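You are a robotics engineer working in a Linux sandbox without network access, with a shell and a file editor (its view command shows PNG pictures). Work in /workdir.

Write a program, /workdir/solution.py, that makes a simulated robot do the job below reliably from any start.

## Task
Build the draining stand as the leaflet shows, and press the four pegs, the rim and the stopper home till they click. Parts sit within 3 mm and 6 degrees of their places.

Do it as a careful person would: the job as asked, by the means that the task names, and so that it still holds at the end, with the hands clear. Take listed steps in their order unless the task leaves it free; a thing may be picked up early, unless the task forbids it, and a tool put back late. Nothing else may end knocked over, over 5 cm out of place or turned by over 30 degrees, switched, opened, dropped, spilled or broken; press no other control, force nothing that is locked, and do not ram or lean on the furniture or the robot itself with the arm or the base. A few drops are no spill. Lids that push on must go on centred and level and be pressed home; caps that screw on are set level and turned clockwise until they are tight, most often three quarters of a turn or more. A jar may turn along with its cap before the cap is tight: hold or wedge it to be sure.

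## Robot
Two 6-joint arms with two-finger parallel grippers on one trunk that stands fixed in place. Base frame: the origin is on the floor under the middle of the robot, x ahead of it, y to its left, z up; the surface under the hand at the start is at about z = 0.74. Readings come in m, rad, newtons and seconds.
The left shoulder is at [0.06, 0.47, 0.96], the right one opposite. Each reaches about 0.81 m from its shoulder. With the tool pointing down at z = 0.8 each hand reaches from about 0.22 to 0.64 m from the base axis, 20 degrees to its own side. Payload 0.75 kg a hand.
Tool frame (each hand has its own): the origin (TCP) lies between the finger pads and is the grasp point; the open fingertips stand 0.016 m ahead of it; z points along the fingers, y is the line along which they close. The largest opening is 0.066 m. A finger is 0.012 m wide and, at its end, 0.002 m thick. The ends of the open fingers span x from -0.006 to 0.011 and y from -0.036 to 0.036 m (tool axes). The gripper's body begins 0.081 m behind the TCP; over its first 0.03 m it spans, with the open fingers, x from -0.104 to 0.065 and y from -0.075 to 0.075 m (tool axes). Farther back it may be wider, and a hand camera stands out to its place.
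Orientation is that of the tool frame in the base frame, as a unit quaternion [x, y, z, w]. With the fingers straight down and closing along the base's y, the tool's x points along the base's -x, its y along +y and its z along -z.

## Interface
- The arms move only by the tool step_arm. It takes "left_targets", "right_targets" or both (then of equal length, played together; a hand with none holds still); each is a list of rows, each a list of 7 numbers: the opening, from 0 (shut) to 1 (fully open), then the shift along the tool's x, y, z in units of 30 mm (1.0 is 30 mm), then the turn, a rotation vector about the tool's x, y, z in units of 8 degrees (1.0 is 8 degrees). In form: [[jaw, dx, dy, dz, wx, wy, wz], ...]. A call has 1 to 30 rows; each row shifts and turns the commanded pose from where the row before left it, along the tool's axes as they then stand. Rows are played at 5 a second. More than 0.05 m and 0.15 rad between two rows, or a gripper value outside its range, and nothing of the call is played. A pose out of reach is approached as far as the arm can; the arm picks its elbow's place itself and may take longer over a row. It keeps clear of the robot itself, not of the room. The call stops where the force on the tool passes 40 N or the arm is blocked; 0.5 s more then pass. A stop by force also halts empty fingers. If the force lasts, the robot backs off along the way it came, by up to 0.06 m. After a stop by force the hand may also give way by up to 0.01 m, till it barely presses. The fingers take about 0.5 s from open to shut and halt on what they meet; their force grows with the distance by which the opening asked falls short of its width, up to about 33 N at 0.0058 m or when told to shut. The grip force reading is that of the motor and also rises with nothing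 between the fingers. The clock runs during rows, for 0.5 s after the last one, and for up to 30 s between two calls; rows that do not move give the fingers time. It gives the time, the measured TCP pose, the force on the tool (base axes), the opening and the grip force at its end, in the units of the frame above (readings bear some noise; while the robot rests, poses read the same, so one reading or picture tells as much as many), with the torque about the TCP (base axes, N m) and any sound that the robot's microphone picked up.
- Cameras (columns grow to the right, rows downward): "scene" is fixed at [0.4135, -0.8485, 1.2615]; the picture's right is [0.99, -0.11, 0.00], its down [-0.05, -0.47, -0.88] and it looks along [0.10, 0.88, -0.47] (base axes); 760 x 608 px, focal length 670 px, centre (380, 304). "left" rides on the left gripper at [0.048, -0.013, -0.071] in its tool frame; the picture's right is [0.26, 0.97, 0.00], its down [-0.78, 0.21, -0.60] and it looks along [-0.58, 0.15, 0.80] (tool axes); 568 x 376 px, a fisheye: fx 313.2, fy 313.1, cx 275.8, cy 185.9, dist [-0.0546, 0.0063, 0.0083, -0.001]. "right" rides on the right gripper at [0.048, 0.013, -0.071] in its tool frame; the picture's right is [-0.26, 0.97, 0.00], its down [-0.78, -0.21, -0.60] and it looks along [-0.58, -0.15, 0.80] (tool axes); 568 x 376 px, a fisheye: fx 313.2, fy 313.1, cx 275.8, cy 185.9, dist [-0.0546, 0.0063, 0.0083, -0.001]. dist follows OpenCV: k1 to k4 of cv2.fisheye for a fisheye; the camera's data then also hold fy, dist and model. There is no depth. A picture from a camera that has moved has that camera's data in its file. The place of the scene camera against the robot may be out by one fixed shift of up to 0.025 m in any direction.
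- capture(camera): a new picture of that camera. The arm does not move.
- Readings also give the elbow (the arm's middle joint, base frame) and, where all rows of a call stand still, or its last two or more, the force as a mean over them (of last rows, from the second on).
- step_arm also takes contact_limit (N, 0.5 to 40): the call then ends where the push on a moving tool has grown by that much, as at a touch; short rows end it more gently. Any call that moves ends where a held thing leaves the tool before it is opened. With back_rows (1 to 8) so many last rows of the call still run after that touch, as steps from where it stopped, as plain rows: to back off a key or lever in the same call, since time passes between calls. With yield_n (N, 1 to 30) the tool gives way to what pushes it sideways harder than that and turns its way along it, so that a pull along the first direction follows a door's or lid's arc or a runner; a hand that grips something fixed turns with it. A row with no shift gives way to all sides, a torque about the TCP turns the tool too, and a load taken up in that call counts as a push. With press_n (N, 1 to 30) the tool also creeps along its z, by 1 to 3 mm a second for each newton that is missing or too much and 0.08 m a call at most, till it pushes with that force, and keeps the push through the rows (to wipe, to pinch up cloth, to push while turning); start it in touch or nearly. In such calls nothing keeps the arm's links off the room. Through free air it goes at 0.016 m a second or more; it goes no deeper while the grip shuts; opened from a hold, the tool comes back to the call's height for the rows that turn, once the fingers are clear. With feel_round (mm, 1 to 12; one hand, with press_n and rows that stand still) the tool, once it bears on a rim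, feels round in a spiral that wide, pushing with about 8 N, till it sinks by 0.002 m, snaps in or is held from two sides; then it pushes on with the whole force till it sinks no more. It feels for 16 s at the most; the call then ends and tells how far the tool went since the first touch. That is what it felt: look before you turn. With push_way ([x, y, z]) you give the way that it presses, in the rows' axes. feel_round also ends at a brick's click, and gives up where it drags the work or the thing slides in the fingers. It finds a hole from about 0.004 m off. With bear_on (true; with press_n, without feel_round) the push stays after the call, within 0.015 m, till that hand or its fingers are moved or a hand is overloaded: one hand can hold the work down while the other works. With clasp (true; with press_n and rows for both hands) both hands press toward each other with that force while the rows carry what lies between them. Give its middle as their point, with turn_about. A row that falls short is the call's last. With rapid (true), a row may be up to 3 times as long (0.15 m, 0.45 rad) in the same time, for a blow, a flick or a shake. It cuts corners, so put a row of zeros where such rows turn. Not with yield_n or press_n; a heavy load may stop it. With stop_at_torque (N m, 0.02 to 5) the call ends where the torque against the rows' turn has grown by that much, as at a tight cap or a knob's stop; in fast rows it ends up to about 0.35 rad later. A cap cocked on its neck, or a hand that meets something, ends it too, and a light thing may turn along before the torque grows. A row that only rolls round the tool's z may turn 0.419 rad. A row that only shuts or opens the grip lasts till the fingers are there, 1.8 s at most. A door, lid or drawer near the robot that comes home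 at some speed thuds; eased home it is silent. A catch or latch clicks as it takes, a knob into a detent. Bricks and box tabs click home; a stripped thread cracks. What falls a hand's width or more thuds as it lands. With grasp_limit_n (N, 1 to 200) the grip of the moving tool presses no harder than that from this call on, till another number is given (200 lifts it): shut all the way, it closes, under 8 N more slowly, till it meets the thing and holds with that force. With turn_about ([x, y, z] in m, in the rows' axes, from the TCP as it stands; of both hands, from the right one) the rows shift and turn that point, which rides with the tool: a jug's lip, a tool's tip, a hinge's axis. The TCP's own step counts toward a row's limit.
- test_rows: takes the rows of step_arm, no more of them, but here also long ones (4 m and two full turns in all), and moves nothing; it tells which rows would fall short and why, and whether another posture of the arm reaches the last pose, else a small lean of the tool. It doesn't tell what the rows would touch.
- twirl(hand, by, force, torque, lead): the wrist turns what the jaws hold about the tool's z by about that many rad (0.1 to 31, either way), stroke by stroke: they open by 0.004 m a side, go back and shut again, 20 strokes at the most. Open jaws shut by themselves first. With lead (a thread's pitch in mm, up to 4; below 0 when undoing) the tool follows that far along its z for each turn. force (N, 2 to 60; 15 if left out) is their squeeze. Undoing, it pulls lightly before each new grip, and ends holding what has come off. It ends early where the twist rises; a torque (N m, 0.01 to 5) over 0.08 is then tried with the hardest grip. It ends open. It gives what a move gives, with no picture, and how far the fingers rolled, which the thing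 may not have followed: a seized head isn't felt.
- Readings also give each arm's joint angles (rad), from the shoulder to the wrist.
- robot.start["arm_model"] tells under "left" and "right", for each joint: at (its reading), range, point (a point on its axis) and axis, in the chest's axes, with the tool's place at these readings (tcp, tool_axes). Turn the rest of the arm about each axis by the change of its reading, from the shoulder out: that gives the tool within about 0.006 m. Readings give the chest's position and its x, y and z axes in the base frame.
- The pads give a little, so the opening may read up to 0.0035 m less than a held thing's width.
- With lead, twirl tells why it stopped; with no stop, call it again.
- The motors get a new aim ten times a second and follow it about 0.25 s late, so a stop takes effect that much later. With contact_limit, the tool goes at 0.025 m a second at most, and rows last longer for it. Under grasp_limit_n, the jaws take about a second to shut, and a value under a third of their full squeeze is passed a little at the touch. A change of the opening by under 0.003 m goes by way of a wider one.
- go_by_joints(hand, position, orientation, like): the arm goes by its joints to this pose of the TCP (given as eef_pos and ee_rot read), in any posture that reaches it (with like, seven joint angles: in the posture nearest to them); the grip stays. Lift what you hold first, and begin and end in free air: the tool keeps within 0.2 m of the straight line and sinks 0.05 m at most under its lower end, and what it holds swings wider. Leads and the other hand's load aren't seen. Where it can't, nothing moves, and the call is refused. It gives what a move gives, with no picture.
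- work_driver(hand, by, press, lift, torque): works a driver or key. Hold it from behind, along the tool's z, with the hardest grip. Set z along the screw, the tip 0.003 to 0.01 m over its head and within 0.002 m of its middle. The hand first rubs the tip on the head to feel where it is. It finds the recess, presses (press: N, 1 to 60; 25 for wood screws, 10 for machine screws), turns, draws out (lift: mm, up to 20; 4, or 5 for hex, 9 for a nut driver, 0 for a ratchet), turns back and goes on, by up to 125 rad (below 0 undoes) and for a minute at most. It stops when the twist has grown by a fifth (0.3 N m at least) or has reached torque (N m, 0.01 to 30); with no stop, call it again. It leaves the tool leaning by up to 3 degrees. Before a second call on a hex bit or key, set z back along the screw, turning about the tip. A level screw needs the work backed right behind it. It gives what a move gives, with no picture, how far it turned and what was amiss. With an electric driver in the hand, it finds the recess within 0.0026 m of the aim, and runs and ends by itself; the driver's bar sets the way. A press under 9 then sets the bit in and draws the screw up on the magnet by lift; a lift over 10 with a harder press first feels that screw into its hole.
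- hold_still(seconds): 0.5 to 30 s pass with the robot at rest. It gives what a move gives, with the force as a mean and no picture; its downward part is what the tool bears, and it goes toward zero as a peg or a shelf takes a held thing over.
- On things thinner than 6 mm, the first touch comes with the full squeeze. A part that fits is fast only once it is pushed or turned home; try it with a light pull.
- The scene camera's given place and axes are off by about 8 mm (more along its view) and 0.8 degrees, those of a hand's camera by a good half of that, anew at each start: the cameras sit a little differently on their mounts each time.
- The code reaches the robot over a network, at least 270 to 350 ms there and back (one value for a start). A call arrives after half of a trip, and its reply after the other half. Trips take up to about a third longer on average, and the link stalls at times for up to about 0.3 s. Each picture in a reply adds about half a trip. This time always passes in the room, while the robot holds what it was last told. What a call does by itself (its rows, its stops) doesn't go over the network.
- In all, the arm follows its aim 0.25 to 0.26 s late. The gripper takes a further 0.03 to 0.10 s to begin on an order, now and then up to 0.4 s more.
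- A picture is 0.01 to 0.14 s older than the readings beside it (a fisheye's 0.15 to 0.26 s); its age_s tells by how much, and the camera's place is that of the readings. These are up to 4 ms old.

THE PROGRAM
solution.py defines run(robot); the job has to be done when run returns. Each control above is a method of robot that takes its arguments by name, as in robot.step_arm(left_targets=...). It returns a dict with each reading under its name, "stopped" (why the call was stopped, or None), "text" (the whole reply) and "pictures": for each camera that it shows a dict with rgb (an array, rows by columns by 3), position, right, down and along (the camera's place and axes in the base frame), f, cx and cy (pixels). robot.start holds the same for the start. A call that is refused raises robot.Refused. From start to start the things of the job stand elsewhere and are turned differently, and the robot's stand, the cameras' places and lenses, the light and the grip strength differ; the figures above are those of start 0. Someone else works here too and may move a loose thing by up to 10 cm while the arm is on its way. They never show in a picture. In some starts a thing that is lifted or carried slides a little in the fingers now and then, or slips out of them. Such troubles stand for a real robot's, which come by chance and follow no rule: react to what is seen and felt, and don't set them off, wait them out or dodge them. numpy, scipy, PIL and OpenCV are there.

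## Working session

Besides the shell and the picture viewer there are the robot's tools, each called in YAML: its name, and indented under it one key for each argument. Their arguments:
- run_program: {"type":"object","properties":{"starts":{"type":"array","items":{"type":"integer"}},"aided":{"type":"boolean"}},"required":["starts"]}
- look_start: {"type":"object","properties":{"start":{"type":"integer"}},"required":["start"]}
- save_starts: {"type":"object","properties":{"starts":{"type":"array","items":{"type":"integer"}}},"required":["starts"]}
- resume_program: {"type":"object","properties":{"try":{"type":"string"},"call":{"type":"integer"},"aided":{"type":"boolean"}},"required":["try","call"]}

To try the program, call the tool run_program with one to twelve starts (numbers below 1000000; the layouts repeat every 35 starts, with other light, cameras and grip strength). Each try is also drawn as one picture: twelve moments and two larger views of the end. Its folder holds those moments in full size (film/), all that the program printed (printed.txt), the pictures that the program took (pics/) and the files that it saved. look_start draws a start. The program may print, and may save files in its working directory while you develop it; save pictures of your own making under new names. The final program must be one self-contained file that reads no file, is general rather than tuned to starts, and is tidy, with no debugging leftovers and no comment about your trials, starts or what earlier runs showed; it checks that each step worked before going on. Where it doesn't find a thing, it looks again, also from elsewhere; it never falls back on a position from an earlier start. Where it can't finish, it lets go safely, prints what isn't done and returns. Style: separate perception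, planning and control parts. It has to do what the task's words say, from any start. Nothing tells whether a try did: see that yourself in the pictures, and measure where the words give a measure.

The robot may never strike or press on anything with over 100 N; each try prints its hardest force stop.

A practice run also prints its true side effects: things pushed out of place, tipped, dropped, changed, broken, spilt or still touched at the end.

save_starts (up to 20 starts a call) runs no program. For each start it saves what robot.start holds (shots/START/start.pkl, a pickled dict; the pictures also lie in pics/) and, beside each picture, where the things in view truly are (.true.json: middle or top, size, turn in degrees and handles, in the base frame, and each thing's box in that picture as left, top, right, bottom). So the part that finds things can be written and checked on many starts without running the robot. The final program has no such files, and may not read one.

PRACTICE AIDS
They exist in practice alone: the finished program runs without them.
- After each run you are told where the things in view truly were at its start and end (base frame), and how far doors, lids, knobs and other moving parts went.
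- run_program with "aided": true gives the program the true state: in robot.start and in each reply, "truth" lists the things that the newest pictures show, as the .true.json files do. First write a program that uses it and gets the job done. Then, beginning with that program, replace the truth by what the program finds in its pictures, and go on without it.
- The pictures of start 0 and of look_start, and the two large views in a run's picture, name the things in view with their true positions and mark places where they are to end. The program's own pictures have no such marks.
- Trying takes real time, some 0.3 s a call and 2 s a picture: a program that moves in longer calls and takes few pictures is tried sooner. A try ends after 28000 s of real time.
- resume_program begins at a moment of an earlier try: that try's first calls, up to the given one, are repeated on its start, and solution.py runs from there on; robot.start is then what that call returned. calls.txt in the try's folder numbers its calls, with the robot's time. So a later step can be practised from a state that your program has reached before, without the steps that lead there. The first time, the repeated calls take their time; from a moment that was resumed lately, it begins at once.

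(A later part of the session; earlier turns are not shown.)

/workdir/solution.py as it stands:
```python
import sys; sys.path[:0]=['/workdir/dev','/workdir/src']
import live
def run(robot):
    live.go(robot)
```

```bash
cd /workdir; ls; wc -l src/*; cat mk.py; ls runs | tail -30; ls dev
```

```text
dev
leaf.py
mk.py
mont.py
old
pics
runs
shots
solution.py
src
start0
tr.py
v
      0 src/__pycache__
    114 src/a_geometry.py
    282 src/b_shapes.py
    228 src/c_parts.py
    147 src/d_camera.py
    174 src/e_fitting.py
     68 src/f_kinematics.py
    404 src/g_scene.py
    250 src/h_finding.py
    205 src/i_planning.py
    316 src/j_grasping.py
    216 src/k_control.py
    512 src/l_job.py
   2916 total
"""mk.py            -> dev stub for a whole run
mk.py RUN CALL [job] -> dev stub that resumes from a checkpoint
mk.py final      -> the self-contained program"""
import sys,glob,re
a=sys.argv[1:]
if a[:1]==['final']:
    text='\n\n'.join(''.join(l for l in open(f) if not l.rstrip().endswith('# DEV')).strip('\n')+'\n' for f in sorted(glob.glob('/workdir/src/[a-z]_*.py')))
    text=re.sub(r'\n{4,}','\n\n\n',text)
    text=text.replace('surprise: float','surprise: float').replace('float(np.sqrt(moved @ pull)),\n               )','float(np.sqrt(moved @ pull)))')
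    open(a[1] if len(a)>1 else '/workdir/solution.py','w').write(text)
else:
    args=''
    if a:
        d=glob.glob(f'/workdir/runs/{a[0]}*')[0]; args=f", resume='{d}/cp{int(a[1]):04d}.pkl', base={a[1]}"
        if len(a)>2: args+=f", job=__import__('jobs').{a[2]}"
    open('/workdir/solution.py','w').write(f"import sys; sys.path[:0]=['/workdir/dev','/workdir/src']\nimport live\ndef run(robot):\n    live.go(robot{args})\n")
002_start1
004_start0
005_start8
006_start15
006_start8
007_start15
008_start0
008_start3
009_start0
009_start15
009_start17
009_start20
009_start21
009_start24
009_start28
009_start29
009_start33
009_start34
009_start6
009_start7
010_start8
011_start8
012_start70
012_start77
012_start78
012_start99
G.pkl
__pycache__
ba.py
cams.pkl
cams15.pkl
col.py
col2.py
col3.py
cp.py
e1.py
ed.py
k1.py
k2.py
k3.py
lib0.py
live.py
m15.pkl
ovs.py
p1.py
p2.py
par.sh
plot.py
poses5.pkl
q1.py
q2.py
q3.py
q4.py
q5.py
q6.py
q7.py
q8.py
q9.py
rec.py
sheet.py
shp.py
t1.py
t2.py
t3.py
t4.py
t5.py
t6.py
t7.py
v1.py
vis.pywc: src/__pycache__: Is a directory
```

```bash
cd /workdir; cat src/l_job.py
```

```text
from k_control import *  # DEV
# ======================================================================================
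# Control, part 2: both hands and their cameras together.
# ======================================================================================

# Where the camera looks from and to in the survey, for the left hand; the right one mirrors it.
SURVEY = [((0.36, 0.17, 1.10), (0.54, 0.04)), ((0.43, 0.25, 1.05), (0.53, 0.06)), ((0.26, 0.13, 1.06), (0.40, 0.03)),
          ((0.27, 0.31, 1.06), (0.42, 0.28)), ((0.46, 0.34, 1.07), (0.66, 0.30)), ((0.48, 0.56, 1.05), (0.60, 0.42)),
          ((0.27, 0.50, 1.06), (0.43, 0.49)), ((0.38, 0.60, 1.05), (0.39, 0.42))]
AROUND = np.array([(0, 0, 0), (1, 0, 0), (-1, 0, 0), (0, 1, 0), (0, -1, 0)])


class Crew:
    """Both hands: keeps them out of each other's way and looks through their cameras."""

    def __init__(self, robot):
        self.scene, self.ear = Scene(robot.start), Ear()
        self.hands = {arm: Hand(robot, self.scene, arm, self.ear) for arm in self.scene.arms}
        self.random = np.random.default_rng(0)

    def park(self, arm):
        self.hands[arm].travel(arm.solve(pose((0.27, 0.46 * arm.side, 1.02), DOWNWARD)))

    def go(self, arm, goal, gap=None, then=()):
        """Takes an arm to a posture; the other one makes way if it is near that or the postures to come."""
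        scene, other, postures = self.scene, self.scene.other(arm), np.array([goal, *then])
        if np.isnan(postures).any():
            raise Setback(f"the {arm.name} arm cannot reach")
        near = Room(scene, arm, OPENING)
        near.obstacles, near.floor = arm_body(other), 0
        if near.clearance(postures).min() < 18 * MM or route(Room(scene, arm), goal) is None:
            self.park(other)
        self.hands[arm].travel(goal, gap)

    def look(self, arms, *suspects):
        """Takes a picture with each of some arms and learns from them; tells which of the suspects were seen."""
        views = [self.hands[arm].snap() for arm in arms]
        self.scene.observe(views, *suspects)
        return [thing for thing in suspects if self.scene.shows(views, thing)]

    def watch(self, arm, points, own=(), then=(), afresh=False):
        """Brings an idle arm's camera to where it sees some points, clear of the other arm's postures to come."""
        scene, worker = self.scene, self.scene.other(arm)
        beside = [worker.camera()[:3, 3]] + [arm.camera()[:3, 3]] * afresh
        keep_off = [body for joints in then for body in arm_body(worker, joints)]
        now = 0 if afresh else view_worth(scene, arm, arm.joints, points, own, beside)
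        for _ in range(3 if now < 0.6 else 0):
            goal, worth = vantage(scene, arm, points, own, beside, keep_off, self.random)
            hook('say', f'   watch {now:.2f} -> {worth:.2f}')  # DEV
            if worth < 1.35 * now + 0.02:
                return
            if route(Room(scene, arm), goal) is not None:
                return self.hands[arm].travel(goal, OPENING)

    def confirm(self, arms, thing, *others):
        """Looks at a thing that may have moved, if need be from elsewhere too; tells whether it was seen."""
        if thing in self.look(arms, *others, thing):
            return True
        for arm in sorted(self.scene.free_arms(), key=lambda each: each is arms[0]):
            self.watch(arm, carry(thing.pose, thing.shape.skin[::len(thing.shape.skin) // 20]), [thing], afresh=True)
            if thing in self.look([arm], *others, thing):
                return True
        return False

    def survey(self, wander=0.0):
        """Views of the whole table, from points that stray from the usual ones by up to some distance."""
        views = []
        for arm in self.scene.free_arms():
            self.park(self.scene.other(arm))
            for eye, target in SURVEY:
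                mirror, stray = np.array([1, arm.side, 1]), self.random.uniform(-wander, wander, 3) * (1, 1, 0)
                goal = looking(arm, eye * mirror + stray, np.r_[target, MAT_TOP] * mirror)
                if within_limits(arm, goal):
                    self.hands[arm].travel(goal, OPENING)
                    views.append(self.hands[arm].snap())
        return views

    def scan(self, middle):
        """Views from several sides of the table round a point."""
        scene, views = self.scene, []
        points = np.r_[middle[:2], MAT_TOP + 15 * MM] + np.vstack([AROUND * 0.04, AROUND[1:] * 0.1])
        unknown = (Shape([], [Block(130, 130, 0, 110)]), pose((*middle[:2], MAT_TOP)))
        for arm in [arm for arm in self.scene.free_arms() for _ in range(2)]:
            goal, worth = vantage(scene, arm, points, (), [view.picture.pose[:3, 3] for view in views], [unknown], self.random, 0.22)
            if worth > 0.03 and route(Room(scene, arm), goal) is not None:
                self.hands[arm].travel(goal, OPENING)
                views.append(self.hands[arm].snap())
                scene.observe(views[-1:])
        return views

    def seek(self, thing, hints=()):
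        """Finds a thing again: near where it last was, or else anywhere on the table."""
        scene, views = self.scene, []
        for wider in range(3):
            fresh = self.survey(0.03 * wider) if wider else self.scan(thing.middle)
            for view in fresh if wider else ():
                scene.observe([view])
            views += fresh
            if views and (find_carrier(scene, thing, views) if thing.kind in CARRIERS
                          else find_loose(scene, thing, views, [thing.pose, thing.taken_from, *hints])):
                for view in views:
                    scene.observe([view])
                return
        raise Setback(f"the {thing.kind.name} cannot be found")

    def miss(self, thing):
        """Follows up a thing that is not seen at its place: what carries it has moved, or else it is lost."""
        carrier, before = thing if thing.kind in CARRIERS else thing.rests_on, thing.middle
        if carrier:
            self.seek(carrier)
        if thing is not carrier and norm(thing.middle - before) < 5 * MM:
            thing.lose()


# ======================================================================================
# Control, part 3: handling the parts.
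# ======================================================================================

PUSHES = (3, 7, 11, 15)     # N, one after the other until a part clicks


class Handler:
    """Picks things up, puts them down or into their seats, and slides the base."""

    def __init__(self, crew):
        self.crew, self.scene, self.hands, self.ear = crew, crew.scene, crew.hands, crew.ear

    def grip(self, thing, grasp):
        """Closes a hand on a thing, after a look at whether it is still there."""
        arm, hand, name = grasp.arm, self.hands[grasp.arm], thing.kind.name
        hook('say', f' grip {name} {arm.name} cost {grasp.cost:.1f} {grasp.hold.point} lean {angle_between((thing.pose @ grasp.tool)[:3, 2], -EZ) / DEG:.0f} gap {grasp.gap * 1e3:.0f}')  # DEV
        planned = thing.pose @ grasp.tool
        over = arm.solve(shifted(planned, HOVER * EZ))
        self.crew.go(arm, over, None if np.isnan(over).any() else hand.widest(over, grasp.gap), [arm.solve(planned)])
        if not self.crew.confirm([arm], thing, *filter(None, [thing.rests_on])):
            self.crew.miss(thing)
            raise Setback(f"the {name} is not where it was")
        tool = thing.pose @ grasp.tool
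        if norm(difference(tool, planned) * np.repeat([1, 0.05], 3)) > 8 * MM or norm(arm.joints - over) > 0.1:
            raise Setback(f"the {name} lies otherwise than it seemed")
        hand.glide(shifted(tool, 11 * MM * EZ), 10 * MM, gap=grasp.gap)
        if hand.settle(tool, 1.4 * MM, PINCH)[2] > (grasp.hold.depth + 2) * MM:
            raise Setback(f"the fingers do not get down beside the {name}")
        hand.shut()
        self.ear.clicked = False
        hook('say', f'   gripped {arm.gap * 1e3:.1f} of {grasp.hold.width}')  # DEV
        if not max(grasp.width - 4.5 * MM, 1.5 * MM) < arm.gap < grasp.width + 2.5 * MM:
            raise Setback(f"the grip on the {name} is {arm.gap / MM:.0f} mm wide")

    def take(self, thing, grasp):
        self.grip(thing, grasp)
        thing.attach(grasp.arm)
        pinch = carry(thing.unknown.value, np.array(grasp.hold.point) * MM)
        if abs(pinch[1]) < 5 * MM:
            thing.unknown.value = shifted(thing.unknown.value, -pinch[1] * EY)
        self.scene.shake([thing], thing.play(scatter(0.8 * MM, 1.5 * DEG), carry(grasp.arm.tool(), PINCH)))

    def lift(self, thing):
        self.hands[thing.holder].rise(35 * MM)
        seen = self.crew.look([thing.holder], thing)
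        hook('held', self, thing, seen)  # DEV

    def let_go(self, arm, gap=None):
        thing, hand = self.scene.held(arm), self.hands[arm]
        if thing:
            thing.detach()
        hand.open(gap or release_gap(arm.gap + 1 * MM))

    def set_down(self, thing, places):
        """Puts a held thing on the table, at the first of some places that will do."""
        scene, arm, hand = self.scene, thing.holder, self.hands[thing.holder]
        place = next((chosen for place in places if (chosen := choose_placing(scene, thing, place[None], arm.gap)) is not None), None)
        if place is None:
            raise Setback(f"the {thing.kind.name} cannot be put down as it is held")

        def tool(height):
            return shifted(place, height * MM * EZ) @ inverse(thing.unknown.value)

        self.crew.go(arm, arm.solve(tool(35)), then=[arm.solve(tool(0))])
        scene.shake([thing], thing.sliding(1 * MM, 2 * DEG))
        self.crew.look([arm], thing)
        hand.glide(tool(7))
        hand.glide(tool(0), 4 * MM, push=1)
        self.let_go(arm)
        landed = shifted(place, (thing.middle - carry(place, thing.shape.middle)) * (1, 1, 0))
        thing.expect(landed, thing.play(lying_flat(2 * MM, 3 * DEG, 0.3 * MM, 0.3 * DEG), place=landed) + thing.spin(landed, 3 * DEG), scene.mat)
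        hand.rise(HOVER)
        if not self.crew.confirm([arm], thing):
            thing.lose()

    def discard(self, thing):
        """Puts a held thing on some free spot: in a pose in which it rests, or failing that as it hangs."""
        resting_ways = [turn(EZ * yaw) @ rest for rest in thing.kind.rests for yaw in np.arange(0, 360, 45) * DEG]
        spots = [itertools.islice(free_spots(self.scene, thing, ways, ()), 30) for ways in (resting_ways, [thing.pose[:3, :3]])]
        self.set_down(thing, itertools.chain(*spots))

    def put_aside(self, thing, grasp, place):
        hook('say', f' aside {thing.kind.name} to {place[:3, 3] * 1e3} yaw {yaw_of(place) / DEG:.0f}')  # DEV
        self.take(thing, grasp)
        self.lift(thing)
        self.set_down(thing, [place])

    def haul(self, shift):
        """Slides the base by a wall that faces the way it is to go."""
        scene, base = self.scene, self.scene.base
        facing = [unit(base.pose[:3, :3] @ np.multiply(hold.point, (1, 1, 0))) @ unit(shift) for hold in WALL_HOLDS]
        holds = [replace(hold, cost=0.5 * (1 - way)) for hold, way in zip(WALL_HOLDS, facing) if abs(way) > 0.7]
        grasp = best_grasp(scene, base, shifted(base.pose, shift)[None], holds=holds)
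        if grasp is None:
            raise Setback("no hand can slide the base")
        arm, hand = grasp.arm, self.hands[grasp.arm]
        self.grip(base, grasp)
        start = arm.tool()
        try:
            hand.glide(shifted(start, 0.1 * shift + 2.5 * MM * EZ), 5 * MM)
            hand.glide(shifted(start, shift + 1.5 * MM * EZ), 8 * MM)
        finally:
            scene.shake(scene.stand(), lying_flat(4 * MM, 3 * DEG, 0, 0), pose((arm.tool()[:3, 3] - start[:3, 3]) * (1, 1, 0)))
        self.let_go(arm)
        hand.rise(2 * HOVER)
        if not self.crew.confirm([arm], base):
            self.crew.seek(base)
        hook('say', f'   hauled {base.pose[:3, 3] * 1e3} {yaw_of(base.pose) / DEG:.1f}')  # DEV

    def bring_over(self, step, afresh):
        """Holds a part over its seat and measures both with both cameras."""
        scene, part, kind, arm = self.scene, step.part, step.part.kind, step.part.holder
        idle = scene.other(arm)
        for _ in range(2):
            place = choose_placing(scene, part, step.release_place[None], arm.gap)
            if place is None:
                raise Setback(f"the {kind.name} cannot be put in as it is held")
            over, *then = [arm.solve(step.tool(place, height)) for height in (kind.entry + 15, kind.drop, 55)]
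            self.crew.go(arm, over, then=then)
            mouths = feet_of(kind, step.place) + (kind.entry + 3) * MM * EZ
            ring = np.vstack([AROUND * 9 * MM + np.abs(AROUND).sum(axis=1, keepdims=True) * 6 * MM * EZ, AROUND[1:] * 6 * MM + 25 * MM * EZ])
            self.crew.watch(idle, (mouths[:, None] + ring).reshape(-1, 3), [part], then, afresh)
            scene.shake([part], part.sliding(1 * MM, 2 * DEG))
            seen = self.crew.look([arm, idle], scene.base, part)
            hook('report', self, step, f'over {[t.kind.name for t in seen]}')  # DEV
            if scene.base not in seen and not self.crew.confirm([idle], scene.base):
                self.crew.seek(scene.base)
            elif part not in seen and not self.crew.confirm([arm], part):
                raise Setback(f"the {kind.name} is not seen in the hand")
            beside, _, lean = step.errors()
            if beside < 9 * MM and lean < 5 * DEG:
                return
        raise Setback(f"the {kind.name} does not come to hang over its seat")

    def enter(self, step, spread):
        """Lowers a part lightly until it passes the mouth of its seat; it goes up again where it meets the rim."""
        part, kind, hand = step.part, step.part.kind, self.hands[step.part.holder]
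        place, feet = step.nearest_place(), carry(part.unknown.value, carry(inverse(part.pose), feet_of(kind, part.pose)))
        aside = spread * turn(EZ * self.crew.random.uniform(0, np.pi))[0]
        for offset in (0 * aside, aside, -aside):
            hand.settle(shifted(step.tool(place, kind.entry + 3), offset), 0.8 * MM, feet)
            hook('report', self, step, 'aligned')  # DEV
            hand.glide(shifted(step.tool(place, kind.entry - 7), offset), 3 * MM)
            hook('report', self, step, 'pecked')  # DEV
            if step.engaged:
                return
            hand.glide(shifted(hand.arm.tool(), 9 * MM * EZ), 5 * MM)
        raise Setback(f"the {kind.name} does not enter its seat")

    def press(self, step):
        """Pushes a part home: harder and harder until it clicks, if it is one that does."""
        kind, hand, place = step.part.kind, self.hands[step.part.holder], step.nearest_place()
        for push in PUSHES if kind.clicks else PUSHES[:1]:
            hand.glide(step.tool(place, 0), 4 * MM, push=push)
            hook('report', self, step, f'press {push}')  # DEV
            if self.ear.clicked or step.height < -4 * MM:
                break
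        step.presses += 1

    def is_in(self, step):
        """Whether a part that was pushed into its seat can be let go; if in doubt, it is looked at."""
        part, arm = step.part, step.part.holder
        if self.ear.clicked or (not part.kind.clicks and step.engaged and step.height < (3.5 + part.kind.drop) * MM):
            return True
        self.hands[arm].relax()
        self.scene.shake([part], part.sliding(2 * MM, 3 * DEG))
        self.crew.look([arm, self.scene.other(arm)], self.scene.base, part)
        hook('report', self, step, 'doubted')  # DEV
        return self.ear.clicked or step.engaged

    def withdraw(self, step):
        """Draws a held part out of its seat, unless it clicks as the load comes off."""
        hand = self.hands[step.part.holder]
        hand.glide(shifted(hand.arm.tool(), 2.5 * MM * EZ))
        if not self.ear.clicked:
            self.lift(step.part)

    def leave(self, step):
        """Lets go of a part in its seat, and sees whether it is home."""
        scene, part, kind, arm = self.scene, step.part, step.part.kind, step.part.holder
        place = step.nearest_place()
        self.let_go(arm, arm.gap + 5 * MM if kind.drop else None)
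        part.expect(place, part.play(lying_flat(1 * MM, 1 * DEG, 3 * MM, 1.5 * DEG), place=place) + part.spin(place, 3 * DEG), scene.base)
        step.clicked |= self.ear.clicked
        self.hands[arm].rise(HOVER)
        step.clicked |= self.ear.clicked
        seen = self.crew.confirm([arm, scene.other(arm)], part, scene.base)
        hook('report', self, step, f'left {seen} {step.clicked} rel {(inverse(scene.base.pose) @ part.pose)[:3, 3] * 1e3}')  # DEV
        if not (step.clicked or seen):
            part.lose()
            raise Setback(f"the {kind.name} is not seen in its seat")
        if not (step.clicked or step.home and step.fast):
            raise Setback(f"the {kind.name} is not home")
        part.rests_on = scene.base

    def recover(self):
        """Opens fingers that hold nothing, and takes the hands up from whatever they are near."""
        for arm, hand in self.hands.items():
            if not self.scene.held(arm) and hand.jaw == 0:
                self.let_go(arm)
            if Room(self.scene, arm).clearance(arm.joints[None])[0] < 8 * MM:
                hand.rise(30 * MM)


# ======================================================================================
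# The job.
# ======================================================================================


class Builder:
    """Works through the leaflet, and tries a step again when it does not work."""

    def __init__(self, robot):
        self.crew = Crew(robot)
        self.scene, self.handler, self.stretches = self.crew.scene, Handler(self.crew), []
        self.base_suits = ([], np.zeros(3))     # the stretch for which the base's place was last looked into, and that place

    def steps(self):
        return [step for stretch in self.stretches for step in stretch]

    def take_stock(self, attempt):
        scene = self.scene
        views = self.crew.survey(0.02 * attempt)
        agreement = calibrate(scene, views)
        hook('say', f'stock {agreement:.2f} cast {scene.left.cast} {scene.right.cast}')  # DEV
        if agreement < 0.5:
            raise Setback("the mat and the base are not made out")
        for thing in (scene.bar, *scene.rails, scene.sleeve, scene.rim, scene.grid, scene.stopper):
            find_loose(scene, thing, views)
        for view in views:
            scene.observe([view])
        scene.surveyed, self.stretches = True, leaflet(scene)

    def bring_base(self, stretch, attempt):
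        """Slides the base to where the hands can best do the rest of a stretch, after clearing its way."""
        scene, handler = self.scene, self.handler
        for thing in filter(None, map(scene.held, scene.arms)) if attempt else ():
            handler.discard(thing)
        for thing in scene.things:
            if not thing.found:
                self.crew.seek(thing)
        shift = choose_shift(scene, [step for step in stretch if not step.done])
        hook('say', f'base shift {shift * 1e3}')  # DEV
        if norm(shift) == 0:
            return
        for arm in filter(scene.held, scene.arms):
            self.crew.park(arm)
        for thing in in_the_way(scene, shift):
            _, grasp, place = plan_staging(scene, thing, lanes(scene, shift))
            if grasp is None:
                raise Setback(f"the {thing.kind.name} cannot be taken out of the base's way")
            handler.put_aside(thing, grasp, place)
        for leg in (shift * EX, shift * EY):
            if norm(leg):
                handler.haul(leg)

    def prepare(self, stretch):
        """Looks into the base's place at the start of a stretch, and whenever the base has moved."""
        if self.base_suits[0] is not stretch or norm(self.scene.base.middle - self.base_suits[1]) > 12 * MM:
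            self.persist(self.bring_base, stretch, attempts=5)
            self.base_suits = (stretch, self.scene.base.middle)

    def choose_part(self, step):
        """Gives a step the one of the like parts that is best to take; returns that grasp, or None."""
        best, chosen = None, step
        rivals = [other for other in self.steps() if other is not step and other.part.kind is step.part.kind and other.part.found and not other.done]
        for other in [step] + rivals * (not step.engaged):
            if best is None or best.cost > 1.2:
                grasp = best_grasp(self.scene, other.part, step.release_place[None], beat=best.cost - 0.4 if best else np.inf)
                best, chosen = (grasp, other) if grasp else (best, chosen)
        step.part, chosen.part = chosen.part, step.part
        return best

    def fetch(self, step):
        """Takes a step's part with a grip that suits its seat, by way of a better spot if need be."""
        grasp = self.choose_part(step)
        scene, part, place = self.scene, step.part, step.release_place
        if not step.engaged and (grasp is None or grasp.cost > 2.5):
            cost, first, spot = plan_staging(scene, part, onward=place)
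            hook('say', f' direct {grasp and grasp.cost} staged {cost}')  # DEV
            if first and (grasp is None or cost < grasp.cost):
                self.handler.put_aside(part, first, spot)
                grasp = best_grasp(scene, part, place[None]) if part.found else None
        if grasp is None:
            raise Setback(f"no hand can take the {part.kind.name} to its seat")
        self.handler.take(part, grasp)

    def insert(self, step, attempt):
        """Takes a held part over its seat, into it and home."""
        scene, handler = self.scene, self.handler
        try:
            if not step.engaged:
                handler.bring_over(step, afresh=attempt % 3 == 2)
                handler.enter(step, spread=min(attempt, 3) * 0.6 * MM)
            if not step.part.kind.drop:
                handler.press(step)
        except Setback:
            if not (step.part.holder and (self.crew.ear.clicked or step.engaged)):
                raise
        finally:
            scene.shake(scene.stand(), lying_flat(0.7 * MM, 0.3 * DEG, 0, 0))
            for carrier in step.carriers:
                scene.shake([carrier.part], lying_flat(0.25 * MM, 0.1 * DEG, 0, 0))
        if not handler.is_in(step):
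            raise Setback(f"the {step.part.kind.name} has not gone into its seat")

    def mount(self, stretch, step, attempt):
        """Does a step, or goes on with it from wherever its part is."""
        scene, handler = self.scene, self.handler
        if not step.part.found:
            self.crew.seek(step.part, [step.place])
        if step.home and step.fast and not step.part.holder:
            step.part.rests_on = scene.base
            return
        if not step.engaged:
            self.prepare(stretch)
            if step.part.holder and choose_placing(scene, step.part, step.release_place[None], step.part.holder.gap) is None:
                handler.discard(step.part)
        if not step.part.holder:
            self.fetch(step)
            if not step.engaged:
                handler.lift(step.part)
            elif step.presses % 2 == 0 and step.presses and not step.home:
                handler.withdraw(step)
        if not self.crew.ear.clicked:
            self.insert(step, attempt)
        handler.leave(step)

    def inspect(self, attempt):
        """Looks over the stand from both sides; a part that is not seen at home is no longer done."""
        scene, steps = self.scene, [step for step in self.steps() if step.done and not step.clicked]
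        for arm in scene.arms:
            self.crew.watch(arm, np.array([step.part.middle for step in steps]), scene.stand(), afresh=True)
        views = [self.crew.hands[arm].snap() for arm in scene.arms]
        scene.observe(views, scene.base, *(step.part for step in steps))
        for step in steps:
            found, agreement = tally([view.fits[step.part] for view in views])
            hook('say', f'   inspect {step.part.kind.name} {found:.0f} {agreement:.2f} {np.array(step.errors()) * (1e3, 1e3, 1 / DEG)}')  # DEV
            if not step.home:
                step.part.rests_on = None
            elif agreement < 0.25 and sum(fit.shown for view in views if (fit := view.fits[step.part])) > 60:
                step.part.lose()

    def persist(self, action, *arguments, attempts):
        """Tries an action until it works; tells whether it did."""
        for attempt in range(attempts):
            try:
                if attempt:
                    self.handler.recover()
                action(*arguments, attempt)
                return True
            except (Setback, np.linalg.LinAlgError) as setback:
                print(f"Setback: {setback}.")
                hook('say', f'SETBACK {setback}')  # DEV
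        return False

    def build(self):
        """Does all steps that are still open; tells whether they worked."""
        for stretch in self.stretches:
            for step in stretch:
                if not step.done: hook('checkpoint', self, step.part)  # DEV
                if not step.done and not self.persist(self.mount, stretch, step, attempts=12):
                    return False
        return True

    def finish(self, attempt):
        """Puts down whatever is still held and takes both hands clear."""
        self.handler.recover()
        for thing in filter(None, map(self.scene.held, self.scene.arms)):
            self.handler.discard(thing)
        for arm in self.scene.arms:
            self.crew.park(arm)

    def work(self):
        try:
            if self.stretches or self.persist(self.take_stock, attempts=3):
                for _ in range(2):
                    if self.build() and self.persist(self.inspect, attempts=2) and not all(step.done for step in self.steps()):
                        continue
                    break
        finally:
            self.persist(self.finish, attempts=3)
        self.report()

    def report(self):
        left = [step.part.kind.name for step in self.steps() if not step.done]
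        silent = [step.part.kind.name for step in self.steps() if step.done and step.part.kind.clicks and not step.clicked]
        if silent:
            print("Pressed home, but not heard to click:", ", ".join(silent))
        if left or not self.stretches:
            print("Not done:", ", ".join(left) or "the whole stand")
        elif not silent:
            print("The stand is built.")


def run(robot):
    Builder(robot).work()
```

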